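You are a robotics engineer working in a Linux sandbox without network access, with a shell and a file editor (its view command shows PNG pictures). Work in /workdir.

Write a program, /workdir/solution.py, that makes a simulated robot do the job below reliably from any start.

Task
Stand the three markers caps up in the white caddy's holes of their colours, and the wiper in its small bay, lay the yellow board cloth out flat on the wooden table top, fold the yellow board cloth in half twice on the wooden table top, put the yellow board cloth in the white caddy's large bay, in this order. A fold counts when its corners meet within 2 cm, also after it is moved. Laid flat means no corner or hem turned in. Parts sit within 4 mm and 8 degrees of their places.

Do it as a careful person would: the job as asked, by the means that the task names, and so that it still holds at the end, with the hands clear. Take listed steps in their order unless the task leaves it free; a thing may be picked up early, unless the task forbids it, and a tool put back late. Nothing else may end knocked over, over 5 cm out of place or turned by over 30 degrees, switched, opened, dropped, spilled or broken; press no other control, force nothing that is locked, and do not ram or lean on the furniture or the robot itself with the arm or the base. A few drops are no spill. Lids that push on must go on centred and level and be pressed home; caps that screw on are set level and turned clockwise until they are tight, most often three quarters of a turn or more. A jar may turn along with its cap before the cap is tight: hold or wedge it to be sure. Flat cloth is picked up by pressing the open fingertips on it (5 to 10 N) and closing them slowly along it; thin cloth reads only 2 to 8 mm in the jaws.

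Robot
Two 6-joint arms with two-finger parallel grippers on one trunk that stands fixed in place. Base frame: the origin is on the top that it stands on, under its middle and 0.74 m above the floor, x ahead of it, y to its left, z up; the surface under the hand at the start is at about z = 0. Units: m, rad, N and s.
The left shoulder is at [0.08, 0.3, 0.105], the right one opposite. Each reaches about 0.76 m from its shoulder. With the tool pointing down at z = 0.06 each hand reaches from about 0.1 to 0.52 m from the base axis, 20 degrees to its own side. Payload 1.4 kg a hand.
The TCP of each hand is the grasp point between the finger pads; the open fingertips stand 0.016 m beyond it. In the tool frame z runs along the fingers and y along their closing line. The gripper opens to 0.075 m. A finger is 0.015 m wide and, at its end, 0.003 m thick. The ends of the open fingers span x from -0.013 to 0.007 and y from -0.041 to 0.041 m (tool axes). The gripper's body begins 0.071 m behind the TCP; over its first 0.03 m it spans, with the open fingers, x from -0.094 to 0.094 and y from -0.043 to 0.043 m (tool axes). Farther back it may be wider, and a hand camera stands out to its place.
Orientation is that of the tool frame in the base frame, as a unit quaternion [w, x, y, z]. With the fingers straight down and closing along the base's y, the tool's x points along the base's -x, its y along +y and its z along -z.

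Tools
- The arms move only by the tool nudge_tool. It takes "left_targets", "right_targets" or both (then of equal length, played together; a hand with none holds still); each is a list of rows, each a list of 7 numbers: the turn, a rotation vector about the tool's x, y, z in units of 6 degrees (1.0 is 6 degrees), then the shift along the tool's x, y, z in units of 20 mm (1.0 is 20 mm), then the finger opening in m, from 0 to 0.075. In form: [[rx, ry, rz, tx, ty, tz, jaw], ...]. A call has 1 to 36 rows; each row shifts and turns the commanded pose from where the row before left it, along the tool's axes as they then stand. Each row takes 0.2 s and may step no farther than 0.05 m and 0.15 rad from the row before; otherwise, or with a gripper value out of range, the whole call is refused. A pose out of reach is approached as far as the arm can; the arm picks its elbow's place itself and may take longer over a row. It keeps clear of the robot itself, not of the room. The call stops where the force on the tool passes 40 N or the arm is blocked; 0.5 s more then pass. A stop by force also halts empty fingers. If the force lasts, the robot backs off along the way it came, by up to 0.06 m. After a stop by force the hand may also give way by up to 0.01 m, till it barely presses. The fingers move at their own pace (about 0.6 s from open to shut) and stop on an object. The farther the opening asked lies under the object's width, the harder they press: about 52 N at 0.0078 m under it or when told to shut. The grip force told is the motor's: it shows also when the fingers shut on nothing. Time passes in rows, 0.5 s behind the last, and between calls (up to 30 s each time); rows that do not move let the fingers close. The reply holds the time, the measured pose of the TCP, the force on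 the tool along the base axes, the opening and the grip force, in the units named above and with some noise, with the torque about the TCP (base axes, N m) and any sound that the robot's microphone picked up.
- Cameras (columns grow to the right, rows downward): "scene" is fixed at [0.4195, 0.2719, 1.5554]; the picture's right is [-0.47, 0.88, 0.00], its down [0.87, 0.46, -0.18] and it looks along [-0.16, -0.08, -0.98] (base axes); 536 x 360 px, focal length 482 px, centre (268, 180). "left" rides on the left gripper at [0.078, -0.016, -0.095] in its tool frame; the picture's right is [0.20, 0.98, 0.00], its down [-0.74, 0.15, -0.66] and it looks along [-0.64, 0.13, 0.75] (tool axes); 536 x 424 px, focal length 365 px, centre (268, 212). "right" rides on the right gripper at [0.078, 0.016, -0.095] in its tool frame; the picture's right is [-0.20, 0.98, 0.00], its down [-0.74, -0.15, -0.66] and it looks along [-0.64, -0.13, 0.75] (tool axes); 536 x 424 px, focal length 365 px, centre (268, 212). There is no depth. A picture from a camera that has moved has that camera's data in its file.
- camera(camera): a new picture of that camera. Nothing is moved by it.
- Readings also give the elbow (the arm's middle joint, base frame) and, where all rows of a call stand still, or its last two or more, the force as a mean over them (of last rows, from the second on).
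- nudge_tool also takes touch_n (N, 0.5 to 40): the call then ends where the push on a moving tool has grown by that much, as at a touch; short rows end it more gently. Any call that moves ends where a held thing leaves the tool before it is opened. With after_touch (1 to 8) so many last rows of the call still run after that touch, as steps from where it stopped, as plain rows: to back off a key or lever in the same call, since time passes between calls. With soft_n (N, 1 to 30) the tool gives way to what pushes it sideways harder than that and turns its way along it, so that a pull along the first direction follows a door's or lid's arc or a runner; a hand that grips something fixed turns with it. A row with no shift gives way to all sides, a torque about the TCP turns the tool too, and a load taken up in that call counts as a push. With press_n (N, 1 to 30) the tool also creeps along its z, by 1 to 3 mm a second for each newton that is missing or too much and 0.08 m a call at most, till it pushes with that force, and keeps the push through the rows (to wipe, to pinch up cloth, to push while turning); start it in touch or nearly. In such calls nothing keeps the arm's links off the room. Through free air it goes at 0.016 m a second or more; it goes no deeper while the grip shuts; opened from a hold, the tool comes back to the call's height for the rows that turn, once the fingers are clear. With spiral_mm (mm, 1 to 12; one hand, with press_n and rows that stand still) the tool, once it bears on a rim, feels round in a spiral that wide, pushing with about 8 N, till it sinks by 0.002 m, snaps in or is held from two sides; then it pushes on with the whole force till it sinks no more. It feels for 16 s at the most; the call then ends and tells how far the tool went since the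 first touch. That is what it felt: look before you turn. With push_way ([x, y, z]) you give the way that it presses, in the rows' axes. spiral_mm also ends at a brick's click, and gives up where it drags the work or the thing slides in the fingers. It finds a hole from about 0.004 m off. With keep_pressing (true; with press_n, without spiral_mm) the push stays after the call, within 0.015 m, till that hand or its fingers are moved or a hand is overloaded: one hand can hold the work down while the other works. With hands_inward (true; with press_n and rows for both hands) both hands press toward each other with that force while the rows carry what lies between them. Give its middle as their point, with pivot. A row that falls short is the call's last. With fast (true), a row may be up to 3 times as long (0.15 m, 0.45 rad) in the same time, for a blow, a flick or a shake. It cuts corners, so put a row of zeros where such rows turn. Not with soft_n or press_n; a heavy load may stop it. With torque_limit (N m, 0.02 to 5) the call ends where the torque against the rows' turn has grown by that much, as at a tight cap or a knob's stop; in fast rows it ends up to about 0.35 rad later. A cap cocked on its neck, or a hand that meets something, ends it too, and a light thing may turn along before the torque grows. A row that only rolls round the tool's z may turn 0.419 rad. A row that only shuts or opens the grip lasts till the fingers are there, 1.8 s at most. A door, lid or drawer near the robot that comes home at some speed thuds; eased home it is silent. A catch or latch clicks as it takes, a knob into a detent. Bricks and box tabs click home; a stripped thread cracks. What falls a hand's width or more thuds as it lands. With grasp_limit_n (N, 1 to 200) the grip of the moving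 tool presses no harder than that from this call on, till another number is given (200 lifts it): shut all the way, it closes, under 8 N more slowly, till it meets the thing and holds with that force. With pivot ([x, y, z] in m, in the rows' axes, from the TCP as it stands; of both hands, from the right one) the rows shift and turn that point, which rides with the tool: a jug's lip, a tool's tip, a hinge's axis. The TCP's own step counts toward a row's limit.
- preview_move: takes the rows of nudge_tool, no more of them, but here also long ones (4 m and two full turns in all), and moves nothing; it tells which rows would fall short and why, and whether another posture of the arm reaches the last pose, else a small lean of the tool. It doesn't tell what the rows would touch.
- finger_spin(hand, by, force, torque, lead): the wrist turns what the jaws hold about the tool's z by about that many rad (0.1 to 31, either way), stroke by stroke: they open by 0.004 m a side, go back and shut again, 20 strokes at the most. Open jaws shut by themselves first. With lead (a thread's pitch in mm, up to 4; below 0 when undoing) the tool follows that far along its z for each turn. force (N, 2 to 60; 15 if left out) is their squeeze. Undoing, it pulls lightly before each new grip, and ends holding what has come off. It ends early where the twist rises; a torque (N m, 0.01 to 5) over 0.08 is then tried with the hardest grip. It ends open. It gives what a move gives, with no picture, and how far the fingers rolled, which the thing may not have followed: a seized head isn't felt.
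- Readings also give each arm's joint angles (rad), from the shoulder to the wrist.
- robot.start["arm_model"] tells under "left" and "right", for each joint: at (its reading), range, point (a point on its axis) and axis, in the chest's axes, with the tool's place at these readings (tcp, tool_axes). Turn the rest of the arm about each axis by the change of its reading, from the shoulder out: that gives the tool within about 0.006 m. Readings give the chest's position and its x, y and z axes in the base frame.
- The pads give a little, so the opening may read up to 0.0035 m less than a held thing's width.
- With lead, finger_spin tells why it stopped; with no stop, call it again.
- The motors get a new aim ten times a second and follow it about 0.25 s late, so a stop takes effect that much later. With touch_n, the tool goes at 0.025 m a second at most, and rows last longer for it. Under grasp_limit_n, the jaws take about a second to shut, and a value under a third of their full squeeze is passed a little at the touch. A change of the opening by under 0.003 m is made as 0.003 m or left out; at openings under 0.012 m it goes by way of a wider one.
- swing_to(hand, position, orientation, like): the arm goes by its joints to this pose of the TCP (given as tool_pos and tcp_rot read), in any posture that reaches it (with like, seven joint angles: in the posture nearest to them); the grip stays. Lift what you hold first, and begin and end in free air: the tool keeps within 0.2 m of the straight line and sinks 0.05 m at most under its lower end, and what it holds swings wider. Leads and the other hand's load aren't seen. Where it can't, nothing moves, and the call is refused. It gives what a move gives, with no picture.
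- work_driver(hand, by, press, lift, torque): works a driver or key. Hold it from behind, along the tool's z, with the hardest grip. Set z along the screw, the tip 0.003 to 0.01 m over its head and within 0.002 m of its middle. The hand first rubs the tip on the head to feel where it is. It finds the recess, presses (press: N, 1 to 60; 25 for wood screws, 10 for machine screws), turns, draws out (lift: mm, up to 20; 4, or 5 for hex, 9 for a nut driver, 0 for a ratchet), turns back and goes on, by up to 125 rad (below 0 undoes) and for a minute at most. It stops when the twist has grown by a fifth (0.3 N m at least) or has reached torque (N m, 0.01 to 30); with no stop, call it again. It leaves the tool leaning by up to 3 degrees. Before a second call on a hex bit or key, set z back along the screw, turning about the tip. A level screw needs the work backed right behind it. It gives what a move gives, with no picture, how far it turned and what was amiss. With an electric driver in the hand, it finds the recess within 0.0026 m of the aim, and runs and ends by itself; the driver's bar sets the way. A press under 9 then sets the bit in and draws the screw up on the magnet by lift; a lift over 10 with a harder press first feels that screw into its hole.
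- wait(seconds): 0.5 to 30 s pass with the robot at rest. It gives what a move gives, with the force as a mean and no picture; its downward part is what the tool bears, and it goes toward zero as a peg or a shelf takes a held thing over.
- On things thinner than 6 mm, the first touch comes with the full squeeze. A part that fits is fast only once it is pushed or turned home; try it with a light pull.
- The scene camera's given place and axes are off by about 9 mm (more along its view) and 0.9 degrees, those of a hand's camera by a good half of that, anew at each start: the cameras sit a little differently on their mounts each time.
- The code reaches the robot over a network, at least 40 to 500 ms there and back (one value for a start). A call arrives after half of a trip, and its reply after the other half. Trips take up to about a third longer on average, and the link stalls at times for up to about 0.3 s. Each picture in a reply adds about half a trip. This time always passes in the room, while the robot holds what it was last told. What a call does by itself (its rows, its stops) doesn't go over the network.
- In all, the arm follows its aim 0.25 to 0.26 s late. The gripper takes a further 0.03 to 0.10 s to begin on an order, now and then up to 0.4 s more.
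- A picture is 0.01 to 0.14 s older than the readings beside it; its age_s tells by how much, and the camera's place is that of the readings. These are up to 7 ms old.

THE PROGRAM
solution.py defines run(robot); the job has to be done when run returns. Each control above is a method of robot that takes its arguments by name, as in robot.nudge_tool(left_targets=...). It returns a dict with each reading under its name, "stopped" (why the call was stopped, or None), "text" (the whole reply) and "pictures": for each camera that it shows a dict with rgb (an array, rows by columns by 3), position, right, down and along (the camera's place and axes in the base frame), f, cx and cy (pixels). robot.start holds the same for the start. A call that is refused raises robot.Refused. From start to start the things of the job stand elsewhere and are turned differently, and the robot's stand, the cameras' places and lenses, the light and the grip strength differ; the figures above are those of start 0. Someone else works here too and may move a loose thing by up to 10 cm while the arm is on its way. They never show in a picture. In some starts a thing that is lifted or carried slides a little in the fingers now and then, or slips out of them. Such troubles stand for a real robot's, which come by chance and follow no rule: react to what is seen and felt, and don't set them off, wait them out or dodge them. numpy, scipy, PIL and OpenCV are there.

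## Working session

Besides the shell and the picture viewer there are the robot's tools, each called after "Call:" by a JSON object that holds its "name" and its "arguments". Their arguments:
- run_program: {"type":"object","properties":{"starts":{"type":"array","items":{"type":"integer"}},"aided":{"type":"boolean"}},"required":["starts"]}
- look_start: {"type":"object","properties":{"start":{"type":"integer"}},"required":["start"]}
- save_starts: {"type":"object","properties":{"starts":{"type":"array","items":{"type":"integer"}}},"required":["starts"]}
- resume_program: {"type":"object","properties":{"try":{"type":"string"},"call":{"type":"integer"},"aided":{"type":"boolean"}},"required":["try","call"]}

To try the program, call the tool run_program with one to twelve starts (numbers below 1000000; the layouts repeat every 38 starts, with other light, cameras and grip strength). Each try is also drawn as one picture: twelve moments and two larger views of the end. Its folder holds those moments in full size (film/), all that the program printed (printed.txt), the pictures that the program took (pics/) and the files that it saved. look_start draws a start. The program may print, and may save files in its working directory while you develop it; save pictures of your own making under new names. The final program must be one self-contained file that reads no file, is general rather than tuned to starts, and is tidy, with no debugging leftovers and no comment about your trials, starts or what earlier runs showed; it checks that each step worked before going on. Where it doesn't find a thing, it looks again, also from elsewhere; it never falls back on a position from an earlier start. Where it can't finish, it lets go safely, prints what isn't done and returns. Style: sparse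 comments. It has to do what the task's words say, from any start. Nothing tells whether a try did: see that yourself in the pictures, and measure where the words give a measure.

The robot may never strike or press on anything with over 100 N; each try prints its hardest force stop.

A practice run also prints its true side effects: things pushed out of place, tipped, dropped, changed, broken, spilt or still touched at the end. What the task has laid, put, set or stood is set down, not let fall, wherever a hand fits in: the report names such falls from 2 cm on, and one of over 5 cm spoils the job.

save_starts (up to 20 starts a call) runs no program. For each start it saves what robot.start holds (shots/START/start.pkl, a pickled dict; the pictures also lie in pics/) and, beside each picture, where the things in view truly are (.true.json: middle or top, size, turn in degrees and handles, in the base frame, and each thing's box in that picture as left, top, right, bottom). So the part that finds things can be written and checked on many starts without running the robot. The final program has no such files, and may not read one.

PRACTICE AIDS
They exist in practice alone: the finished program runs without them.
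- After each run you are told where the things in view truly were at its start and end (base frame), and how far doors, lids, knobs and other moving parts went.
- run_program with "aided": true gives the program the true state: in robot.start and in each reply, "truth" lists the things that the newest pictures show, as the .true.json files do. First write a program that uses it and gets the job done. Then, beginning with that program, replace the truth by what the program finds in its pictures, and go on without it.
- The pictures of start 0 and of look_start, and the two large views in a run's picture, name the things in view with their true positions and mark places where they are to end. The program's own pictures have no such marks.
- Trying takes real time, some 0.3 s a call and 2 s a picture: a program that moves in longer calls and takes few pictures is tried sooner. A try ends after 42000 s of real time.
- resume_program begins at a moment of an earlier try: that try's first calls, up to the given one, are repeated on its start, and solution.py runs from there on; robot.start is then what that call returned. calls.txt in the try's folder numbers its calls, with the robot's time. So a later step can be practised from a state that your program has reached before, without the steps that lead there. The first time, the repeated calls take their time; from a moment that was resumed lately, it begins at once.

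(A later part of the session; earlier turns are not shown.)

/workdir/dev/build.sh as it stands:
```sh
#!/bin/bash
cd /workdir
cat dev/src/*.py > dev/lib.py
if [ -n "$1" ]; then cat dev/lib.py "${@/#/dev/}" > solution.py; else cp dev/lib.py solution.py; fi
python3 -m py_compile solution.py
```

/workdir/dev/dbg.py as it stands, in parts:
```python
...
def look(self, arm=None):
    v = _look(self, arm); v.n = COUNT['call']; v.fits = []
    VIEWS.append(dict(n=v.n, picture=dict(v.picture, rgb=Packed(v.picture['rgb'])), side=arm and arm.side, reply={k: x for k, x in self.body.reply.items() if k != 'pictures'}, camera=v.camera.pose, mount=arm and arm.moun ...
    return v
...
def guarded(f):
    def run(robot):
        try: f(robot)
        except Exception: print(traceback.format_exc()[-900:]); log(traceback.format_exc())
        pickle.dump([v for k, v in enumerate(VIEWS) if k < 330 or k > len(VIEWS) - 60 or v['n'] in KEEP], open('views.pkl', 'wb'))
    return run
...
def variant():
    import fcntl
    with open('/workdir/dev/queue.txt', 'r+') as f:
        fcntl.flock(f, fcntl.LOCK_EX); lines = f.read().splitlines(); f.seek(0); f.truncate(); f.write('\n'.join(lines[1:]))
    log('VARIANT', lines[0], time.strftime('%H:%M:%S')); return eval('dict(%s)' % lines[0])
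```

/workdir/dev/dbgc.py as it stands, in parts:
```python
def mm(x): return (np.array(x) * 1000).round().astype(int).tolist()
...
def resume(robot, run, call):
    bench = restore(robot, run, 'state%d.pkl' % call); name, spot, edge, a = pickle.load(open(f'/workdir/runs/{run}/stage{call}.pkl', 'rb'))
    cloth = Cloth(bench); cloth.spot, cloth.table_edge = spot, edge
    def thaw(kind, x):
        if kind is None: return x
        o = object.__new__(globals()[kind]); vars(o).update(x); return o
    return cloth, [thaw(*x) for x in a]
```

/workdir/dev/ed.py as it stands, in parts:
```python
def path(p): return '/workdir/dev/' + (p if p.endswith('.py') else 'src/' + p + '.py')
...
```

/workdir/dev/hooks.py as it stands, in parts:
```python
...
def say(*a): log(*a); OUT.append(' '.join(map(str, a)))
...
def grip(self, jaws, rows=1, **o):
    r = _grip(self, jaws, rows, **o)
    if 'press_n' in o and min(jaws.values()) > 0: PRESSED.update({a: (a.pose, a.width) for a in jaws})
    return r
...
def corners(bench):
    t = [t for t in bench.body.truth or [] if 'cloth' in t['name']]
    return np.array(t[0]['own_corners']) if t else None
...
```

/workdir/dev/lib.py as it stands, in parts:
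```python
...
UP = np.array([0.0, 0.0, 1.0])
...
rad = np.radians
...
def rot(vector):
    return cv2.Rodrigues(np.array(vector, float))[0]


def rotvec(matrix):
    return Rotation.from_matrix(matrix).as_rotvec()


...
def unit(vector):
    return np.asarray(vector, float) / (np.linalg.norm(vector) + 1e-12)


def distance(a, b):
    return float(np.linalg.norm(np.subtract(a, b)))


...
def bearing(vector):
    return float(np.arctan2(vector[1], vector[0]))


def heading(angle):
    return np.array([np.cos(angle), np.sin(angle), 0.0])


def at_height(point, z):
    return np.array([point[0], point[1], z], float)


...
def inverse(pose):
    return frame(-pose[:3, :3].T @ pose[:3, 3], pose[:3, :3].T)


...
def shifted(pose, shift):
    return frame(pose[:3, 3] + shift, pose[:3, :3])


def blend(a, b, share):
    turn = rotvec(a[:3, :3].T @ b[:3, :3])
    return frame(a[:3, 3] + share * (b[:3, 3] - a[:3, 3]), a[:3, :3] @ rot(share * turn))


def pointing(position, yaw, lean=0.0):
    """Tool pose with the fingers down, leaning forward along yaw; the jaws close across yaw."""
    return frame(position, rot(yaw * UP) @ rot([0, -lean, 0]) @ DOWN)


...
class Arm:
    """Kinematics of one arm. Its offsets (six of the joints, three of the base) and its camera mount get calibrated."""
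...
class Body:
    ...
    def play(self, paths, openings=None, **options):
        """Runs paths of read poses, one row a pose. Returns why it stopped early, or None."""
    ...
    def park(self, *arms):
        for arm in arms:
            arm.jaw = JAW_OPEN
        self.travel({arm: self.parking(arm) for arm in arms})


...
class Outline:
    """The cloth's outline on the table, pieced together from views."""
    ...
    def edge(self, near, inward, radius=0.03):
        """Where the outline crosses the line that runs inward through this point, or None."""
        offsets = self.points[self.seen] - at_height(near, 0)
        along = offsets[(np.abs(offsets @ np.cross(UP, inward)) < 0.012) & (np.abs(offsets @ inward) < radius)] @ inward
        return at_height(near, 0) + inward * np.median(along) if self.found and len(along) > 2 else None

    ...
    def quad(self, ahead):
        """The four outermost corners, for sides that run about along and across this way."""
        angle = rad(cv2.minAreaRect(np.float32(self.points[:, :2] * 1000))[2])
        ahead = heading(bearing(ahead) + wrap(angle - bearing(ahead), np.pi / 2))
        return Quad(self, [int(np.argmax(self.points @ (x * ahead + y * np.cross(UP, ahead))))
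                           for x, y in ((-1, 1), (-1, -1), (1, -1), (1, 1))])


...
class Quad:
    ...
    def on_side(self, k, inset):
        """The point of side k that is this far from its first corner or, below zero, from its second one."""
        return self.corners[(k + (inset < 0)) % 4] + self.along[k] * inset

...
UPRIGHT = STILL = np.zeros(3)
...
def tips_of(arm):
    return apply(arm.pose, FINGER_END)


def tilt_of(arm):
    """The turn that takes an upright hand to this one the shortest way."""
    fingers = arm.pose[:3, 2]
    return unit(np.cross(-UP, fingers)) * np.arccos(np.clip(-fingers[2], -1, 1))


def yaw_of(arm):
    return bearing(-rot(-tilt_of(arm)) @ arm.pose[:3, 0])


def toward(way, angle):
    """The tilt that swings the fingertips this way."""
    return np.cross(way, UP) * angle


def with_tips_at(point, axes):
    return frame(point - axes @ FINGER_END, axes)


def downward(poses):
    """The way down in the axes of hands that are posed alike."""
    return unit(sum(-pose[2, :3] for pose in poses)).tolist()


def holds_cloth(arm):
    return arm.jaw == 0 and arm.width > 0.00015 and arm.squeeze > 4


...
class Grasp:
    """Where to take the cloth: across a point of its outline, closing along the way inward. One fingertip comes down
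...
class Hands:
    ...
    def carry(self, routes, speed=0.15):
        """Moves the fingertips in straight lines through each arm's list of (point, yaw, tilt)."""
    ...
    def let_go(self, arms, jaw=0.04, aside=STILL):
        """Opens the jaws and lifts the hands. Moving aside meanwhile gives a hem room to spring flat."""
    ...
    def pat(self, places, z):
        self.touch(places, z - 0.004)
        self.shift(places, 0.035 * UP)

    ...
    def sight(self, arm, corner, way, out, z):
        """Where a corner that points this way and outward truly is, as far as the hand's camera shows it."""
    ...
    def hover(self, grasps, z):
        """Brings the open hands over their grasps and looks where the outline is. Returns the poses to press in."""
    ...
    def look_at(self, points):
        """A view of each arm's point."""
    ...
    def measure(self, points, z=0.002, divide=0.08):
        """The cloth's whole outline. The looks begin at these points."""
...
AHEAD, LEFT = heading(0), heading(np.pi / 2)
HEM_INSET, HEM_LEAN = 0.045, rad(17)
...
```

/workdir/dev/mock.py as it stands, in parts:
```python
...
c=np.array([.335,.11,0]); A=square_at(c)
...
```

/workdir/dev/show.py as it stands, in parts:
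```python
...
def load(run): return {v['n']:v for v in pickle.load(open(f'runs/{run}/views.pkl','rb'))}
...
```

```bash
cd /workdir; cat dev/src/b_motion.py; cat dev/mock2.py; cat dev/exp_r1.py; cat dev/cn.sh
```

```text
CLUTTER_TOP, ARM_GAP = 0.095, 0.125
PARK = {"left": rad(45), "right": rad(5)}
HAND_POINTS = np.array([(x, y * side, z) for side in (-1, 1) for x, y, z in (
    (0, 0.04, TIP), (-0.094, 0.043, -0.071), (0.1, 0.043, -0.071), (0.11, 0.03, -0.11), (-0.04, 0.04, -0.18))])


def as_rows(poses, jaws):
    steps = [inverse(a) @ b for a, b in zip(poses, poses[1:])]
    return [np.r_[rotvec(step[:3, :3]) / rad(6), step[:3, 3] / 0.02, min(jaw, JAW_OPEN)].tolist() for step, jaw in zip(steps, jaws)]


class Body:
    """Moves the arms through true poses and keeps their readings."""

    def __init__(self, robot):
        self.robot = robot
        self.left, self.right = Arm("left", robot.start), Arm("right", robot.start)
        self.reply = robot.start
        self.posts = []

    def call(self, tool, **arguments):
        reply = getattr(self.robot, tool)(**arguments)
        if "clock" in reply:
            self.reply = reply
            self.left.read(reply)
            self.right.read(reply)
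        return reply

    def play(self, paths, openings=None, **options):
        """Runs paths of read poses, one row a pose. Returns why it stopped early, or None."""
        rows = {}
        for arm, path in paths.items():
            jaws = [arm.jaw] * len(path) if openings is None else arm.jaw * np.array(openings)
            rows[arm.side + "_targets"], arm.jaw = as_rows([arm.read_pose] + path, jaws), jaws[-1]
        for first in range(0, len(next(iter(rows.values()))), 36):
            stopped = self.call("nudge_tool", **{k: v[first:first + 36] for k, v in rows.items()}, **options)["stopped"]
            if stopped:
                return stopped
        return None

    def follow(self, routes, speed, spin=0.66, **options):
        """Runs equally long lists of joint readings together, in rows that start and end softly."""
        curves = {arm: [arm.read_pose] + [arm.forward(joints) for joints in route] for arm, route in routes.items()}
        cost = np.max([[max(distance(a[:3, 3], b[:3, 3]) / speed, np.linalg.norm(rotvec(a[:3, :3].T @ b[:3, :3])) / spin, 1e-6)
                        for a, b in zip(curve, curve[1:])] for curve in curves.values()], 0)
        times = np.r_[0, np.cumsum(cost)]
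        count = int(np.ceil(times[-1] / 0.2))
        weights = np.ones(count + 1 if count > 1 else 1)
        weights[[0, -1]] = 0.5
        marks = np.interp(np.cumsum(weights) / weights.sum() * times[-1], times, np.arange(len(times)))
        indices = np.minimum(marks.astype(int), len(cost) - 1)
        stopped = self.play({arm: [blend(curve[i], curve[i + 1], m - i) for i, m in zip(indices, marks)]
                             for arm, curve in curves.items()}, **options)
        if not stopped and max(distance(arm.read_pose[:3, 3], curve[-1][:3, 3]) for arm, curve in curves.items()) > 0.035:
            return "the arm fell short"
        return stopped

    def glide(self, routes, speed=0.15, **options):
        """Straight lines through the true poses of each arm's route."""
        return self.follow({arm: arm.trace([arm.pose] + route, arm.joints) for arm, route in routes.items()}, speed, **options)

    def go(self, arm, *route, speed=0.15, **options):
        return self.glide({arm: list(route)}, speed, **options)

    def allows(self, arm, route):
        """Whether the hand can follow the route, with room to spare toward its base."""
        route = [shifted(pose, 0.008 * unit(arm.base - at_height(pose[:3, 3], 0))) for pose in route]
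        try:
            poses = [arm.forward(joints) for joints in arm.trace([arm.pose] + route, arm.joints)]
        except Setback:
            return False
        rows = as_rows([arm.read_pose] + poses, [arm.jaw] * len(poses))
        return "short" not in self.robot.preview_move(**{arm.side + "_targets": rows})["text"]

    def miss(self, arm, goal):
        """How far, seen from above, the load or else the TCP is from where the goal would have it."""
        points = arm.load if len(arm.load) else np.zeros((1, 3))
        return np.linalg.norm((apply(arm.pose, points) - apply(goal, points))[:, :2], axis=1).max()

    def settle(self, arm, goal, tolerance=0.001, tries=4):
        """Friction holds each joint back, but by the same amount whenever it comes from the same side."""
        route = arm.trace([arm.pose, goal, shifted(goal, -0.01 * UP)], arm.joints)
        joints, side = route[3], np.sign(route[-1] - route[3])
        if np.abs(joints - arm.joints).max() > 0.06:
            self.follow({arm: route[:3] + [joints - 0.02 * side]}, 0.1)
        for _ in range(tries):
            self.play({arm: [arm.forward(joints - back * side) for back in (0.018, 0.018, 0.011, 0.005, 0)]})
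            if self.miss(arm, goal) < tolerance and abs(arm.position[2] - goal[2, 3]) < 0.003:
                break

    def grip(self, jaws, rows=1, **options):
        for arm, jaw in jaws.items():
            arm.jaw = jaw
        return self.play({arm: [arm.read_pose] * rows for arm in jaws}, **options)

    def gap(self, left, right):
        """The distance between the arms at these joint readings."""
        return np.linalg.norm(self.left.skeleton(left)[:, None] - self.right.skeleton(right), axis=2).min()

    def headroom(self, arm, joints):
        """How far the hand and its load are above whatever may stand on the table."""
        points = apply(arm.true_pose(joints), np.r_[HAND_POINTS, arm.load])
        tops = np.full(len(points), CLUTTER_TOP)
        for post in self.posts:
            tops = np.maximum(tops, post[2] + np.minimum(0.015, 0.15 - 1.4 * np.linalg.norm(points[:, :2] - post[:2], axis=1)))
        return float((points[:, 2] - tops).min())

    def over_posts(self, pose):
        """The pose, raised if the fingers would come near a standing marker."""
        return shifted(pose, 0.055 * UP * any(distance(pose[:2, 3], post[:2]) < 0.085 for post in self.posts))

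    def rise(self, arm, joints):
        """Joint readings on the way straight up from these ones until the hand is clear."""
        route, start = [joints], arm.true_pose(joints)
        for height in np.arange(0.015, 0.2, 0.015):
            if self.headroom(arm, route[-1]) > 0:
                break
            pose = arm.within_reach(shifted(start, UP * height), route[-1], margin=0.0)
            route.append(arm.solve(pose, route[-1], margin=0.0))
        return route

    def passage(self, arm, start, goal):
        """Joint readings that lead up from the start, over everything and down to the goal."""
        up, down = self.rise(arm, start), self.rise(arm, goal)[::-1]
        shares = np.linspace(0, 1, 21)[1:-1, None]
        for hump in np.arange(0, 0.8, 0.05):
            over = up[-1] + shares * (down[0] - up[-1]) - hump * np.sin(np.pi * shares) * np.eye(6)[1]
            if min(self.headroom(arm, joints) for joints in over) > -0.005:
                break
        return up[1:] + list(over) + down

    def rehearse(self, legs):
        """The routes for these goals in turn, and how near they bring the arms to each other."""
        now, plan, gaps = {arm: arm.joints for arm in (self.left, self.right)}, [], []
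        for leg in legs:
            routes = {arm: self.passage(arm, now[arm], goal) for arm, goal in leg.items()}
            longest = max(map(len, routes.values()))
            plan.append({arm: route + route[-1:] * (longest - len(route)) for arm, route in routes.items()})
            for k in range(longest):
                now.update({arm: route[k] for arm, route in plan[-1].items()})
                gaps.append(self.gap(*now.values()))
        return min(gaps), plan

    def parking(self, arm):
        return arm.solve(pointing(arm.base + 0.2 * heading(PARK[arm.side]) + 0.14 * UP, PARK[arm.side], 0.2))

    def travel(self, goals, speed=0.22):
        """Takes each arm to a pose or to joint readings, from free air to free air. An empty hand gives way."""
        goals = {arm: goal if np.ndim(goal) == 1 else arm.solve(goal) for arm, goal in goals.items()}
        if any(goal is None for goal in goals.values()):
            raise Setback("a place is out of reach")
        singly = [{arm: goal} for arm, goal in goals.items()]
        orders = [[goals]] + [singly, singly[::-1]] * (len(goals) > 1)
        orders += [[{arm: self.parking(arm)}] + sorted(singly, key=lambda leg: arm in leg)
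                   for arm in (self.right, self.left) if arm.jaw > 0 and list(goals) != [arm]]
        for _ in range(3):
            plans = []
            for legs in orders:
                plans.append(self.rehearse(legs))
                if plans[-1][0] > min(ARM_GAP, self.gap(self.left.joints, self.right.joints) - 0.005):
                    break
            stopped = None
            for routes in max(plans, key=lambda plan: plan[0])[1]:
                stopped = stopped or self.follow(routes, speed)
            if not stopped:
                return
        raise Setback(f"an arm was stopped on its way: {stopped}")

    def park(self, *arms):
        for arm in arms:
            arm.jaw = JAW_OPEN
        self.travel({arm: self.parking(arm) for arm in arms})
# mock run of a resume experiment: python3 dev/mock2.py run call  (uses + restores dev/queue.txt, runs every line)
import sys,os,pickle; RUN,CALL=sys.argv[1:3]
exec(open('/workdir/dev/mock.py').read().split("robot=Robot()")[0])
Q=open('/workdir/dev/queue.txt').read(); S_=pickle.load(open(f'/workdir/runs/{RUN}/state{CALL}.pkl','rb'))
START=pickle.load(open(f'/workdir/runs/{RUN}/start.pkl','rb'))
M.Outline.edge=lambda s,p,*a:p
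try:
    for line in Q.splitlines():
        robot=Robot()
        for n in ('left','right'): robot.arms[n].joints=S_['arms'][n]['joints']; robot.arms[n].read_pose=S_['arms'][n]['read_pose']
        robot.poly=np.array(square_at(np.array([.39,.055,0]),.148,.148)); robot.corners=np.array([[.44,.6,.001*k] for k in range(4)])
        M.OUT[:]=[]; M.print=lambda *a,**k:None if k else print(*[l[:150] for l in a[0].splitlines() if '^^' not in l and '~~' not in l][-5:],sep='\n'); M.run(robot); print(line[:50],'clock',int(robot.clock))
finally: open('/workdir/dev/queue.txt','w').write(Q)
def experiment(robot):
    V = dict(run='075_start102', call=315, folds=2, passes=3, force=None); V.update(variant())
    cloth, args = resume(robot, V['run'], V['call']); cloth.folds = V['folds']; cloth.looks = [args[0].corners.mean(0)]
    if V['force'] == 'stow': Cloth.is_packet = lambda s, q: (s.corners_meet(s.right, q, 2, .02), True)[1]
    if V['force'] == 'undo': Cloth.is_packet = lambda s, q: False
    for k in range(V['passes']):
        try:
            if cloth.advance(): say('DONE'); break
            say('did', LAST[0], COUNT['call'])
        except Setback as e: say('setback', e); cloth.setbacks += 1; cloth.set_down()
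    o = cloth.hands.measure(cloth.looks); say('share %.2f' % o.share)
def outer(robot):
    try: experiment(robot)
    finally: print(*OUT, sep='\n')
run = guarded(outer)
#!/bin/bash
# cn.sh run mycall : the tool's call number for my logged call (preview_move is not counted in my log)
grep -v preview_move /workdir/runs/$1/calls.txt | sed -n "$2p"; grep -m1 "^$2 " /workdir/runs/$1/log.txt | cut -c1-60
```

```bash
cd /workdir; for f in j_cloth.py i_hands.py b_motion.py; do diff dev/old/src_075/$f dev/src/$f | cut -c1-200; done | head -190
```

```text
5c5
< PASSES = 24
---
> PASSES = 150
18c18,19
<         self.spot, self.table_edge, self.setbacks, self.lays, self.shares = None, None, 0, 0, []
---
>         self.spot, self.table_edge, self.looks, self.shares = None, None, [], []
>         self.folds, self.is_smooth, self.smoothings, self.slides, self.setbacks = 0, False, 0, 0, 0
38c39
<         span, self.lays = max(span, 0.175), self.lays + 1
---
>         span = max(span, 0.175)
52,56c53,57
<     def first_hold(self, outline, way):
<         """A grasp on the outline, toward this way but within easy reach and away from the markers."""
<         points = outline.points
<         reach = np.linalg.norm(points - self.left.base, axis=1)
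<         flaws = [0.17 - reach, reach - 0.42, points[:, 0] - self.table_edge + 0.03]
---
>     def hindrance(self, points):
>         """How far each point is from where the left hand can easily take cloth: in reach, off the caddy's walls and the markers."""
>         reach, local = np.linalg.norm(points - self.left.base, axis=1), apply(inverse(self.bench.caddy), points)[:, :2]
>         room = np.maximum(BAY_HALF - np.abs(local - LARGE_BAY[:2]).max(1), (np.abs(local) - CADDY_HALF).max(1))
>         flaws = [0.17 - reach, reach - 0.42, points[:, 0] - self.table_edge + 0.03, 5 * (0.045 - room)]
58,61c59
<         best = int(np.argmax(points @ way))
<         steps = np.abs(wrap(np.arange(len(points)) - best - 40 * (outline.share > 0.45), len(points)))
<         index = int(np.argmin(steps * TABLE.step + 10 * np.maximum(flaws, 0).sum(0)))
<         return Grasp(points[index], outline.inward(index), 0.028, tilt=rad(3.5))
---
>         return np.maximum(flaws, 0).sum(0)
63c61,75
<     def unfurl(self, outline):
---
>     def take_hold(self, outline, quad):
>         """Takes loose cloth by its outline, on another side each time, and folded cloth by its top layer."""
>         if self.folds or distance(outline.points.mean(0), self.bay()) < 0.12:
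>             depths = cv2.distanceTransform(outline.mask, cv2.DIST_L2, 3) * TABLE.step
>             points = np.stack([TABLE.x, TABLE.y, 0 * TABLE.x], 2)[depths > 0.7 * min(depths.max(), 0.04)]
>             offsets = np.linalg.norm(points - quad.on_side(1, 0.047) - 0.03 * quad.inward[1], axis=1)
>             self.hands.pluck(self.left, at_height(points[np.argmin(offsets + 2 * self.hindrance(points))], 0.008))
>         else:
>             points = outline.points
>             best = int(np.argmax(points @ heading(next(self.sides))))
>             steps = np.abs(wrap(np.arange(len(points)) - best - 40 * (outline.share > 0.45), len(points)))
>             index = int(np.argmin(steps * TABLE.step + 10 * self.hindrance(points)))
>             self.hands.scoop({self.left: Grasp(points[index], outline.inward(index), 0.028, tilt=rad(3.5))})
> 
>     def unfurl(self, outline, quad):
67c79,82
<         hands.scoop({left: self.first_hold(outline, heading(next(self.sides)))})
---
>         try:
>             self.take_hold(outline, quad)
>         finally:
>             self.folds, self.shares = 0, []
89,92c104,108
<         sides = [0] if quad.corners[:, 0].max() > self.table_edge - 0.012 else sorted(flaws, key=flaws.get)
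<         side = sides[self.setbacks // 2 % len(sides)]
<         needed = min(self.shares[-1] + 0.03, 0.9) if self.shares else 0.52
<         if quad.share > needed and flaws[side] < 0.08 and self.setbacks < 4 and len(self.shares) < 5:
---
>         sides = [side for side in sorted(flaws, key=flaws.get) if flaws[side] < 0.08
>                  and all(0.168 < grasp.point[0] < self.table_edge - 0.012 for grasp in self.hem_grasps(quad, side).values())]
>         needed, self.is_smooth = min(self.shares[-1] + 0.03, 0.9) if self.shares else 0.52, False
>         if sides and not self.folds and quad.share > needed and self.setbacks < 3 and len(self.shares) < 6:
>             side = sides[self.setbacks % len(sides)]
98,99c114
<             self.shares = []
<             self.unfurl(outline)
---
>             self.unfurl(outline, quad)
109a125
>         self.is_smooth, self.smoothings = True, self.smoothings + 1
147,148c163,165
<         self.shares = []
<         self.stretch(*self.fold_over(quad, 0, self.hem_grasps(quad, 0, 0.016, 0.009), 0.002, 0.08, (0.015, 0)), 0.004)
---
>         corners, way = self.fold_over(quad, 0, self.hem_grasps(quad, 0, 0.016, 0.009), 0.002, 0.08, (0.015, 0))
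>         self.folds, self.smoothings, self.looks = 1, 0, list(quad.corners[2:] - 0.08 * AHEAD)
>         self.stretch(corners, way, 0.004)
154c171,172
<         corners, way = self.fold_over(strip, 3, {self.left: grasp}, 0.004, 0.04, (0.009, 0.003))
---
>         corners, way = self.fold_over(strip, 3, {self.left: grasp}, 0.004, 0.04, (0.004, 0.003))
>         self.folds, self.slides, self.looks = 2, 0, [strip.corners[2] - 0.07 * AHEAD + 0.04 * LEFT]
163c181
<         bay, across = self.bay(), self.bench.caddy[:3, 1]
---
>         bay, across = self.bay() - 0.004 * AHEAD, self.bench.caddy[:3, 1]
170a189
>         self.looks = [bay]
172,179c191,197
<     def slide(self, middle, goal):
<         """Draws the folded cloth along under one fingertip, which shifts no layer."""
<         arm, way = self.left, unit(goal - middle)
<         point = middle + 0.03 * way
<         arm.jaw = 0.004
<         self.body.travel({arm: arm.within_reach(pointing(point + 0.075 * UP, bearing(point - arm.base)), margin=0.1)})
<         self.hands.touch({arm: (point, STILL)}, 0.012)
<         self.hands.stroke({arm: [goal - middle + 0.003 * way]})
---
>     def slide(self, middle):
>         """Draws the folded cloth to the middle of the bay under one fingertip, which shifts no layer."""
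>         arm, step = self.left, self.bay() + 0.003 * (LEFT - AHEAD) - middle
>         self.slides, self.looks, arm.jaw = self.slides + 1, [self.bay()], 0.004
>         self.body.travel({arm: arm.within_reach(pointing(middle + 0.075 * UP, bearing(middle - arm.base)), margin=0.1)})
>         self.hands.touch({arm: (middle, STILL)}, 0.012)
>         self.hands.stroke({arm: [step + 0.003 * unit(step)]})
184,186c202,209
<     def is_stowed(self, outline):
<         inside = apply(inverse(self.bench.caddy), outline.points) - LARGE_BAY
<         return outline.share > 0.18 and np.abs(inside[:, :2]).max() < BAY_HALF + 0.008
---
>     def room_in_bay(self, points):
>         return BAY_HALF - np.abs(apply(inverse(self.bench.caddy), points) - LARGE_BAY)[..., :2].max()
> 
>     def corners_meet(self, arm, quad, corner, limit, turns=(0,)):
>         """Whether close looks, from these sides, show the layers' corners within the limit of each other."""
>         point, inward = at_height(quad.corners[corner], 0.006), unit(quad.inward[corner] + quad.inward[corner - 1])
>         return all(corner_spread(self.hands.peer(arm, point, rot(rad(turn) * UP) @ inward), point, inward, 0.0035 * self.folds) < limit
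>                    for turn in turns)
208,209d230
<         """Measures the cloth, takes the step that its shape calls for, and so on till it lies folded in the bay."""
<         looks, folds, is_smooth = [], 0, False
213,216c234
<                 outline = self.hands.measure(looks, (0.002, 0.004, 0.008)[folds], -0.1 if folds else 0.08)
<                 quad, middle = outline.quad(AHEAD), outline.points.mean(0)
<                 looks = square_at(self.spot - 0.03 * AHEAD, 0.23, 0.26)
<                 if folds == 2 and self.is_stowed(outline):
---
>                 if self.advance():
218,235d235
<                 if folds == 2 and middle[1] > 0.23:
<                     looks = [self.bay() if distance(middle, self.bay()) < 0.12 else self.spot + 0.05 * AHEAD]
<                     self.slide(middle, looks[0])
<                 elif folds == 2 and self.is_packet(quad) and self.setbacks < 4:
<                     looks = [self.bay()]
<                     self.stow(quad)
<                 elif folds and self.is_strip(quad) and self.setbacks < 4:
<                     self.fold_again(quad)
<                     folds, looks = 2, [quad.corners[2] - 0.07 * AHEAD + 0.04 * LEFT]
<                 elif is_smooth and self.is_flat(quad) and self.is_handy(quad):
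<                     self.fold_once(quad)
<                     folds, looks = 1, list(quad.corners[2:] - 0.08 * AHEAD)
<                 elif not is_smooth and self.is_open(quad) and self.is_handy(quad):
<                     is_smooth = True
<                     self.smooth(quad)
<                 else:
<                     folds, is_smooth = 0, False
<                     self.spread(outline, quad)
241a242,264
>     def advance(self):
>         """Measures the cloth and takes the step that its shape calls for. A bad fold is undone. True once the job is done."""
>         looks, self.looks = self.looks, square_at(self.spot - 0.03 * AHEAD, 0.23, 0.26)
>         outline = self.hands.measure(looks, (0.002, 0.004, 0.008)[self.folds], -0.1 if self.folds else 0.08)
>         quad, middle, folds = outline.quad(AHEAD), outline.points.mean(0), self.folds * (self.setbacks < 3)
>         is_stowed = folds == 2 and outline.share > 0.18 and self.room_in_bay(outline.points) > -0.008
>         is_in_sight = is_stowed and self.room_in_bay(quad.corners[2]) > 0.012
>         if is_in_sight and self.corners_meet(self.left, quad, 2, 0.017, (-12, 12)):
>             return True
>         if folds == 2 and not is_in_sight and self.room_in_bay(middle) > 0.045 and self.slides < 3:
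>             self.slide(middle)
>         elif folds == 2 and middle[1] < 0.23 and self.is_packet(quad):
>             self.stow(quad)
>         elif folds and self.is_strip(quad):
>             self.fold_again(quad)
>         elif self.is_smooth and self.is_flat(quad) and self.is_handy(quad):
>             self.fold_once(quad)
>         elif not self.is_smooth and self.is_open(quad) and self.is_handy(quad):
>             self.smooth(quad)
>         else:
>             self.spread(outline, quad)
>         return False
> 
243c266
<         return quad.measures(CLOTH_SIDE / 2, CLOTH_SIDE / 2, 0.03, 0.025)
---
>         return quad.measures(CLOTH_SIDE / 2, CLOTH_SIDE / 2, 0.025, 0.022) and self.corners_meet(self.right, quad, 2, 0.02)
246c269,270
<         return quad.measures(CLOTH_SIDE / 2, CLOTH_SIDE, 0.025, 0.025)
---
>         return (quad.measures(CLOTH_SIDE / 2, CLOTH_SIDE, 0.018, 0.022)
>                 and self.corners_meet(self.left, quad, 3, 0.015) and self.corners_meet(self.right, quad, 2, 0.015))
252,255c276,279
<         """The demands ease a little with each time that the cloth has been laid."""
<         ease = 1 + 0.12 * max(self.lays - 5, 0)
<         return (quad.measures(CLOTH_SIDE - 0.003, CLOTH_SIDE - 0.003, 0.014 * ease, 0.011 * ease) and quad.share > 0.92
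<                 and quad.blunts.max() < 0.014 * ease and quad.skews.max() < rad(3.8) * ease)
```

```bash
cd /workdir
cat > dev/k1.py <<'E'
import sys,pickle; sys.path.insert(0,'dev'); from lib import *
S=pickle.load(open('runs/080_start107/start.pkl','rb')); L,R=Arm('left',S),Arm('right',S)
print(np.degrees(L.limits).astype(int).tolist())
def pose(p,head,tilt,flip):
    inward=heading(head); yaw=head+np.pi/2+flip*np.pi
    return with_tips_at(np.array(p), rot(toward(inward,rad(tilt)))@pointing(UP,yaw)[:3,:3])
def solve(arm,P):
    best=None
    for seed in (None,[0,.5,1.4,1.2,.5,0],[.3,1,2,0,.5,1.5],[.3,1,2,0,.5,-1.5],[0,1,2,-1,1.57,1.5],[0,1,2,-1,1.57,-1.5],[.5,.8,2.2,1,2.5,0]):
        j=arm.solve(P,None if seed is None else np.array(seed,float),.03)
        if j is not None: return j,seed is None
    return None,0
for tilt in (68,58):
  for p in ([.33,.24,.02],[.37,.24,.02],[.41,.24,.02],[.33,.12,.02],[.37,.12,.02]):
    for head in (0,-30,-45,-60,-75,-90):
        out=[]
        for arm in (L,R)[:1+(head==0)]:
          for flip in (0,1):
            j,d=solve(arm,pose(p,rad(head),tilt,flip))
            if j is not None: out.append('%s f%d %s%s'%(arm.side[0],flip,np.degrees(j).astype(int).tolist(),'*'*d))
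        print(tilt,p[:2],head,*out)
E
python3 dev/k1.py
```

```text
[[-148, 173], [-88, 118], [2, 175], [-88, 88], [2, 178], [-118, 118]]
68 [0.33, 0.24] 0
68 [0.33, 0.24] -30
68 [0.33, 0.24] -45 l f0 [-26, 4, 160, -23, 28, 41]*
68 [0.33, 0.24] -60 l f0 [-25, 14, 141, 13, 22, 10]*
68 [0.33, 0.24] -75 l f0 [-22, 27, 121, 49, 23, -20]*
68 [0.33, 0.24] -90 l f0 [-18, 39, 104, 75, 28, -42]*
68 [0.37, 0.24] 0 l f1 [37, 7, 173, -63, 124, -74]*
68 [0.37, 0.24] -30 l f0 [-19, 7, 167, -53, 45, 66]*
68 [0.37, 0.24] -45 l f0 [-22, 11, 154, -28, 31, 47]*
68 [0.37, 0.24] -60 l f0 [-22, 19, 135, 7, 23, 19]*
68 [0.37, 0.24] -75 l f0 [-20, 32, 113, 47, 22, -13]*
68 [0.37, 0.24] -90 l f0 [-16, 45, 92, 77, 27, -39]*
68 [0.41, 0.24] 0 l f0 [4, 10, 172, -71, 93, 91]* l f1 [30, 12, 165, -63, 118, -77]*
68 [0.41, 0.24] -30 l f0 [-15, 13, 159, -52, 48, 68]* l f1 [5, 9, 172, -68, 67, -99]*
68 [0.41, 0.24] -45 l f0 [-19, 17, 146, -30, 33, 52]* l f1 [-7, 7, 166, -50, 42, -116]*
68 [0.41, 0.24] -60 l f0 [-19, 24, 128, 3, 24, 25]*
68 [0.41, 0.24] -75 l f0 [-18, 37, 103, 46, 22, -8]*
68 [0.41, 0.24] -90 l f0 [-15, 52, 79, 81, 26, -36]*
68 [0.33, 0.12] 0 l f1 [65, 12, 153, -30, 147, -49]* r f0 [77, 49, 82, 19, 154, -30]*
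68 [0.33, 0.12] -30
68 [0.33, 0.12] -45 l f0 [8, 8, 171, -62, 56, 74]*
68 [0.33, 0.12] -60 l f0 [2, 10, 160, -43, 38, 59]*
68 [0.33, 0.12] -75 l f0 [0, 15, 144, -14, 26, 37]*
68 [0.33, 0.12] -90 l f0 [2, 25, 123, 25, 22, 5]*
68 [0.37, 0.12] 0 l f0 [43, 8, 169, -58, 129, 109]* l f1 [58, 16, 150, -39, 141, -58]* r f0 [73, 50, 82, 11, 152, -38]*
68 [0.37, 0.12] -30 l f0 [16, 11, 169, -69, 77, 84]* l f1 [44, 11, 169, -68, 103, -84]*
68 [0.37, 0.12] -45 l f0 [6, 13, 162, -58, 55, 73]* l f1 [30, 10, 172, -70, 76, -95]*
68 [0.37, 0.12] -60 l f0 [2, 16, 150, -39, 38, 59]* l f1 [17, 8, 169, -58, 50, -109]*
68 [0.37, 0.12] -75 l f0 [0, 21, 134, -10, 26, 37]*
68 [0.37, 0.12] -90 l f0 [1, 32, 112, 30, 22, 4]*
58 [0.33, 0.24] 0 l f1 [42, -18, 171, -22, 125, -63]*
58 [0.33, 0.24] -30 l f0 [-19, -14, 167, -19, 49, 57]*
58 [0.33, 0.24] -45 l f0 [-23, -3, 155, -3, 38, 37]*
58 [0.33, 0.24] -60 l f0 [-22, 8, 139, 19, 32, 13]*
58 [0.33, 0.24] -75 l f0 [-20, 20, 123, 44, 32, -9]*
58 [0.33, 0.24] -90 l f0 [-16, 31, 108, 65, 35, -29]*
58 [0.37, 0.24] 0 l f1 [34, -8, 166, -30, 118, -69]*
58 [0.37, 0.24] -30 l f0 [-16, -3, 160, -25, 52, 61]*
58 [0.37, 0.24] -45 l f0 [-19, 4, 148, -7, 40, 42]*
58 [0.37, 0.24] -60 l f0 [-19, 14, 132, 16, 33, 19]*
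58 [0.37, 0.24] -75 l f0 [-17, 26, 114, 43, 32, -5]*
58 [0.37, 0.24] -90 l f0 [-14, 37, 97, 67, 34, -26]*
58 [0.41, 0.24] 0 l f0 [3, -5, 166, -38, 93, 92]* l f1 [28, 0, 159, -34, 114, -73]*
58 [0.41, 0.24] -30 l f0 [-13, 4, 152, -26, 54, 63]* l f1 [6, -5, 165, -35, 70, -102]*
58 [0.41, 0.24] -45 l f0 [-16, 11, 140, -9, 41, 45]*
58 [0.41, 0.24] -60 l f0 [-17, 20, 124, 15, 34, 23]*
58 [0.41, 0.24] -75 l f0 [-15, 32, 104, 44, 32, -1]*
58 [0.41, 0.24] -90 l f0 [-13, 44, 84, 71, 34, -24]*
58 [0.33, 0.12] 0 l f1 [63, 5, 147, -9, 139, -43]* r f0 [76, 49, 76, 33, 145, -25]*
58 [0.33, 0.12] -30 l f0 [21, -12, 170, -36, 82, 85]* l f1 [51, -9, 168, -35, 108, -78]*
58 [0.33, 0.12] -45 l f0 [10, -5, 164, -31, 61, 70]* l f1 [39, -14, 172, -35, 85, -93]*
58 [0.33, 0.12] -60 l f0 [5, 1, 153, -18, 46, 53]* l f1 [24, -14, 170, -28, 60, -110]*
58 [0.33, 0.12] -75 l f0 [3, 10, 139, 2, 36, 32]*
58 [0.33, 0.12] -90 l f0 [4, 21, 122, 29, 32, 8]*
58 [0.37, 0.12] 0 l f0 [40, -4, 162, -28, 123, 114]* l f1 [55, 9, 144, -16, 134, -52]* r f0 [71, 50, 74, 28, 143, -32]*
58 [0.37, 0.12] -30 l f0 [17, -1, 163, -38, 79, 83]* l f1 [43, -1, 162, -38, 101, -82]*
58 [0.37, 0.12] -45 l f0 [9, 3, 155, -31, 60, 69]* l f1 [31, -4, 165, -38, 78, -97]*
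58 [0.37, 0.12] -60 l f0 [4, 9, 144, -16, 45, 52]* l f1 [19, -4, 162, -28, 56, -114]*
58 [0.37, 0.12] -75 l f0 [3, 17, 129, 5, 36, 32]*
58 [0.37, 0.12] -90 l f0 [4, 28, 111, 33, 32, 7]*
```

```bash
cd /workdir; cat > dev/exp_f1.py <<'E'
PEEK = False
def snap(c, arm, tag):
    v = c.bench.look(arm); C = corners(c.bench)
    if C is None: c.bench.look(); C = corners(c.bench)
    say(tag, v.n, 'tips', mm(tips_of(arm)), 'w%.1f' % (arm.width * 1000), None if C is None else mm(C - C0[0]))
C0 = [0]
def blade(point, way, jaw, tilt=rad(68)):
    axes = rot(toward(way, tilt)) @ pointing(UP, bearing(way) + np.pi / 2)[:3, :3]
    return with_tips_at(point + axes[:, 1] * np.sign(axes[2, 1]) * jaw / 2, axes)
def slip_under(c, arm, stops, jaw, V):
    body = c.body; arm.jaw = jaw
    poses = [blade(p, w, jaw, rad(V['tilt'])) for p, w in stops]
    body.go(arm, shifted(poses[0], 0.03 * UP)); body.go(arm, shifted(poses[0], 0.002 * UP), speed=0.05)
    press = dict(press_n=2, push_way=downward(poses[:1]))
    body.grip({arm: jaw}, 2, **press); snap(c, arm, 'down')
    for a, b in zip(poses, poses[1:]):
        n = int(max(distance(a[:3, 3], b[:3, 3]) / 0.0055, np.linalg.norm(rotvec(a[:3, :3].T @ b[:3, :3])) / 0.07)) + 1
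        start = arm.read_pose
        body.play({arm: [start @ inverse(a) @ blend(a, b, min(k / n, 1)) for k in range(1, n + 2)]}, **press); snap(c, arm, 'slid')
    body.play({arm: [shifted(arm.read_pose, -0.0012 * k * UP) for k in range(1, 5)]}, [0.75, 0.5, 0.25, 0]); body.grip({arm: 0.0}); snap(c, arm, 'shut')
def swing_fold(c, strip, V):
    arm, hands = c.left, c.hands; c.body.park(c.right)
    across, inward = strip.inward[0], strip.inward[3]; slant = rot(rad(V['slant']) * UP) @ inward
    g = Grasp(strip.on_side(3, -0.03), inward, 0.03, 0.012, yaw=bearing(inward) + np.pi / 2); hands.hover({arm: g}, 0.004)
    o = Outline([hands.look(arm)], 0.004); spine = o.edge(strip.on_side(0, 0.025), across); say('spine', spine is not None and mm(spine - strip.on_side(0, 0.025)), 'end', mm(g.point - strip.on_side(3, -0.03)))
    if spine is None: spine = strip.on_side(0, 0.025)
    corner = spine + inward * ((g.point - spine) @ inward)
    entry = corner + V['entry'] * inward; inside = entry + slant * V['first']
    end = corner + V['depth'] * inward + across * V['along']
    slip_under(c, arm, [(entry - 0.02 * slant, slant), (inside, slant), (end, inward)], V['jaw'], V)
    if not holds_cloth(arm): return
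    way, out = unit(strip.inward[3] - strip.inward[1]), across; held = at_height(tips_of(arm), 0) + inward * ((g.point - tips_of(arm)) @ inward)
    target = strip.corners[2]; inset = (strip.corners[3] - held) @ out; yaw = yaw_of(arm)
    def swing(*places):
        e = target - out * inset - way * V['over'] - out * V['side']
        hands.carry({arm: [(held + (e - held) * s + h * UP, yaw, toward(way, rad(t))) for s, h, t in places]}, 0.13)
    swing((0.1, 0.035, 45), (0.2, V['peak'], 10), (0.3, V['peak'], 0), (0.72, V['peak'], 0)); snap(c, arm, 'over')
    for places in ([(0.95, 0.033, 0), (1.0, 0.011, 0)], [(1.0, 0.011, 0)]):
        target = hands.sight(arm, target, way, out, 0.004); swing(*places)
    snap(c, arm, 'landed'); hands.let_go([arm], aside=0.012 * way); snap(c, arm, 'free')
    if V['pat']:
        for ins, app in ((HEM_INSET, 0), (0.011, 1)): hands.pat({arm: (target - ins * out - 0.011 * way, unit(way + app * out))}, 0.008)
def hang_fold(c, strip, V):
    arm, hands = c.right, c.hands; c.body.park(c.left)
    across, way = strip.inward[0], -strip.inward[3]
    g = Grasp(strip.on_side(0, strip.lengths[0] / 2 + V['off']), across, 0.03, 0.012, yaw=bearing(across) + np.pi / 2); hands.hover({arm: g}, 0.004)
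    slip_under(c, arm, [(g.point - 0.012 * across, across), (g.point + V['depth'] * across, across)], V['jaw'], V)
    if not holds_cloth(arm): return
    p = at_height(tips_of(arm), 0)
    def go(*stops, speed=0.1): c.body.go(arm, *[blade(p + way * s + z * UP, across, 0, rad(t)) for s, z, t in stops], speed=speed)
    go((0, 0.05, 75), (0, 0.1, V['top'])); snap(c, arm, 'half')
    go((0, 0.155, V['top'])); snap(c, arm, 'up'); c.hands.look_at({c.left: p + 0.12 * way + 0.08 * across}) if V['side_view'] else 0; c.body.park(c.left)
    go((-0.11, 0.155, V['top']), (-0.10, 0.14, V['top']), (-0.04, 0.08, V['top']), (0.02, 0.03, 75), (0.04, 0.014, 68)); snap(c, arm, 'landed')
    c.body.grip({arm: 0.012}); c.body.go(arm, shifted(arm.pose, -0.055 * across + 0.003 * UP), speed=0.06); snap(c, arm, 'free')
    c.hands.carry({arm: [(at_height(tips_of(arm), 0.06), yaw_of(arm), tilt_of(arm)), (at_height(tips_of(arm), 0.09), yaw_of(arm), UPRIGHT)]})
def experiment(robot):
    V = dict(run='080_start114', call=303, how='swing', tilt=68, jaw=0.036, slant=45, entry=0.01, first=0.028, depth=0.024, along=0.075, over=0.018, side=0.0, peak=0.045, pat=0,
             off=0.007, top=85, side_view=0); V.update(variant())
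    cloth, args = resume(robot, V['run'], V['call']); cloth.bench.look(); C0[0] = corners(cloth.bench); say('corners', mm(C0[0]))
    (swing_fold if V['how'] == 'swing' else hang_fold)(cloth, args[0], V)
    q = cloth.hands.measure([args[0].corners[2] - 0.07 * AHEAD + 0.04 * LEFT], 0.008, -0.1).quad(AHEAD); C = corners(cloth.bench)
    say('RESULT', mm(C - C[C[:, 2].argmin()]), 'max', mm(max(distance(a, b) for a, b in combinations(C, 2))), mm(q.lengths))
def outer(robot):
    try: experiment(robot)
    finally: print(*OUT, sep='\n')
run = guarded(outer)
E
dev/build.sh dbg.py dbgc.py hooks.py exp_f1.py; printf "how='swing'\nhow='hang',depth=0.035\n" > dev/queue.txt; python3 dev/mock2.py 080_start114 303; dev/cn.sh 080_start114 303; cat dev/mock.py | head -60
```

```text
how='swing' clock 43
how='hang',depth=0.035 clock 47
307 491.5 s camera
303 camera right
# mock robot: kinematics + a drawn yellow polygon; smoke-tests solution.py (debug build). usage: python3 dev/mock.py
import sys,pickle,os,numpy as np; os.makedirs('/tmp/mock',exist_ok=True); os.chdir('/tmp/mock'); sys.path.insert(0,'/workdir')
import solution as M; from solution import *
START=pickle.load(open('/workdir/runs/058_start47/start.pkl','rb'))
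class Robot:
    class Refused(Exception): pass
    def __init__(s):
        s.start=START; s.arms={n:Arm(n,START) for n in ('left','right')}; s.clock=1.; s.poly=np.array(square_at(np.array([.335,.11,0]))); s.corners=s.poly.copy(); s.hang=None
    def reply(s):
        r=dict(clock=s.clock,stopped=None,text='',truth=[dict(name='cloth',own_corners=s.corners.tolist(),lies_open=1,top_z=0)])
        for n,a in s.arms.items():
            q=Rotation.from_matrix(a.read_pose[:3,:3]).as_quat(); r.update({n+'_tool_pos':a.read_pose[:3,3].tolist(),n+'_tcp_rot':[q[3],*q[:3]],n+'_joint angles':np.insert(a.joints,2,0).tolist(),n+'_width':max(a.jaw,.003),n+'_grasp_force':30*(a.jaw==0),n+'_wrist_force':[0,0,0]})
        return r
    def preview_move(s,**k): return dict(text='ok')
    def wait(s,**k): return s.reply()
    def nudge_tool(s,**k):
        for n,a in s.arms.items():
            P=a.read_pose
            for row in k.get(n+'_targets',[]):
                row=np.array(row); assert np.linalg.norm(row[3:6])*.02<=.0501 and np.linalg.norm(row[:3])*rad(6)<=.1501 and 0<=row[6]<=.075,row
                P=P@twist(np.r_[row[:3]*rad(6),row[3:6]*.02]); q=a.solve(P,a.joints,margin=-.05)
                if q is None: print('no IK',n,P[:3,3])
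                else: a.joints=q
                a.jaw=row[6]; s.clock+=.2/len([x for x in k if 'targets' in x])
            a.read_pose=a.forward(a.joints)
        s.clock+=.7; return s.reply()
    def camera(s,camera):
        p=dict(START['pictures'][camera]); P=given_pose(p) if camera=='scene' else s.arms[camera].read_pose@s.arms[camera].given_mount
        p.update(position=P[:3,3],right=P[:3,0],down=P[:3,1],along=P[:3,2]); cam=Camera(P,p)
        pts=cam.on_plane(np.dstack(np.indices(p['rgb'].shape[:2])[::-1]),0.002); img=np.zeros(p['rgb'].shape,np.uint8); img[:]=(178,150,109)
        img[pts[...,0]>.5]=(90,90,95); inside=np.ones(img.shape[:2],bool)
        for a,b in zip(s.poly,np.roll(s.poly,-1,0)): inside&=(pts-a)@np.cross(UP,b-a)>0
        img[inside]=(226,200,85); p['rgb']=img; s.clock+=.3
        return dict(s.reply(),pictures={camera:p})
robot=Robot(); bench=Bench(robot); bench.casts={n:np.zeros(3) for n in ('left','right','scene')}; bench.caddy=flat_frame(.303,.665,0); bench.hole_colours=COLOURS
Bench.caddy_in=lambda s,v:None
def then(name,poly,corners):
    f=getattr(Cloth,name)
    def g(s,*a):
        r=f(s,*a); robot.poly=np.array(poly); robot.corners=np.array(corners,float); print(name,'done at',int(robot.clock)); return r
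    setattr(Cloth,name,g)
c=np.array([.335,.11,0]); A=square_at(c)
then('fold_once',square_at(c+AHEAD*.074,.148),[A[3]+[.012,.004,.002],A[2]+[-.01,0,.002],A[2],A[3]])
then('fold_again',square_at(c+AHEAD*.074-LEFT*.074,.148,.148),[A[2]]*4)
then('stow',square_at(np.array([.36,.665,0]),.148,.148),[[.43,.6,0]]*4)
if hasattr(Outline,'cover'): Outline.cover=(lambda f: lambda s,*a: f(s,*a)*0)(Outline.cover)
M.PASSES=7; M.CAP=1400; M._corner_spread=(lambda f: lambda *a: (print("spread %.1f"%(f(*a)*1000)),0.005)[1])(M._corner_spread)
cloth=Cloth(bench); cloth.put_away(); print('ok',robot.clock)
```

Call:
{"name": "resume_program", "arguments": {"try": "080_start114", "call": 307, "aided": true}}

```text
start 114: the program ran to its end; ended at 534 s after 32 calls; force stops 0; side effects: none; picture: runs/081_start114/film.png
truly, at the start (base frame, m): red board marker middle [0.282, 0.277, 0.01], turned 80.0 degrees; green board marker middle [0.368, 0.357, 0.01], turned 111.0 degrees; blue board marker middle [0.403, 0.426, 0.01], turned 84.0 degrees; orange board wiper middle [0.375, 0.5, 0.015], turned 173.0 degrees; yellow board cloth middle [0.189, 0.436, 0.018], its own corners [[0.189, 0.353, 0.001], [0.083, 0.466, 0.002], [0.147, 0.486, 0.019], [0.291, 0.414, 0.001]], 29% lying open; wooden table top top [0.151, 0.035, 0.0], turned 90.0 degrees; white caddy's large bay top [0.36, 0.665, 0.005], turned 90.0 degrees; blue t-shirt middle [0.267, -0.162, 0.025], its own corners (two of the hem, then the upper outer ends) [[0.353, -0.161, 0.002], [0.269, -0.129, 0.014], [0.29, -0.261, 0.001], [0.283, -0.088, 0.001]], the middle of its top edge [0.201, -0.249, 0.003], 19% lying open; folded blue t-shirt middle [0.315, -0.532, 0.031], turned 91.0 degrees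; folded blue t-shirt middle [0.307, -0.537, 0.01], turned 89.0 degrees; white caddy middle [0.303, 0.665, 0.025], turned 90.0 degrees
truly, at the end (base frame, m): red board marker middle [0.173, 0.605, 0.072], turned 5.0 degrees; green board marker middle [0.173, 0.663, 0.072], turned 0.0 degrees; blue board marker middle [0.173, 0.723, 0.072], turned 5.0 degrees; orange board wiper middle [0.232, 0.665, 0.02], turned -90.0 degrees; yellow board cloth middle [0.401, 0.035, 0.005], its own corners [[0.476, -0.036, 0.002], [0.474, -0.026, 0.003], [0.471, -0.026, 0.001], [0.475, -0.027, 0.006]], 26% lying open; wooden table top top [0.151, 0.035, 0.0], turned 90.0 degrees; white caddy's large bay top [0.361, 0.665, 0.005], turned 90.0 degrees; blue t-shirt middle [0.267, -0.162, 0.025], its own corners (two of the hem, then the upper outer ends) [[0.353, -0.161, 0.002], [0.269, -0.129, 0.014], [0.29, -0.261, 0.001], [0.283, -0.088, 0.001]], the middle of its top edge [0.201, -0.249, 0.003], 19% lying open; folded blue t-shirt middle [0.315, -0.532, 0.031], turned 91.0 degrees; folded blue t-shirt middle [0.307, -0.537, 0.01], turned 89.0 degrees
corners [[457, 271, 9], [473, -25, 2], [471, -25, 1], [456, 272, 4]]
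spine [1, 0, 0] end [0, 0, 0]
down 313 tips [304, 256, 18] w35.9 [[0, 0, 0], [0, 0, 0], [0, 0, 0], [0, 0, 0]]
slid 315 tips [343, 230, 19] w35.9 [[0, 0, 0], [0, 0, 0], [0, 0, 0], [0, 0, 0]]
slid 317 tips [379, 233, 19] w35.9 [[5, -4, 2], [0, 0, 0], [0, 0, 0], [3, -3, 1]]
shut 320 tips [381, 235, 12] w2.3 [[5, -5, 2], [0, 0, 0], [0, 0, 0], [1, -4, 3]]
over 322 tips [392, 60, 44] w2.3 [[15, -218, 50], [0, 0, 0], [0, 0, 0], [13, -214, 48]]
landed 327 tips [396, -19, 12] w2.3 [[16, -301, 17], [1, -1, 0], [0, -2, 0], [3, -255, 27]]
free 331 tips [398, -44, 59] w40.5 [[19, -307, -7], [1, -1, 1], [0, -1, 0], [19, -299, 2]]
RESULT [[5, -10, 1], [3, 0, 2], [0, 0, 0], [4, -1, 5]] max 11 [149, 140, 146, 163]
```

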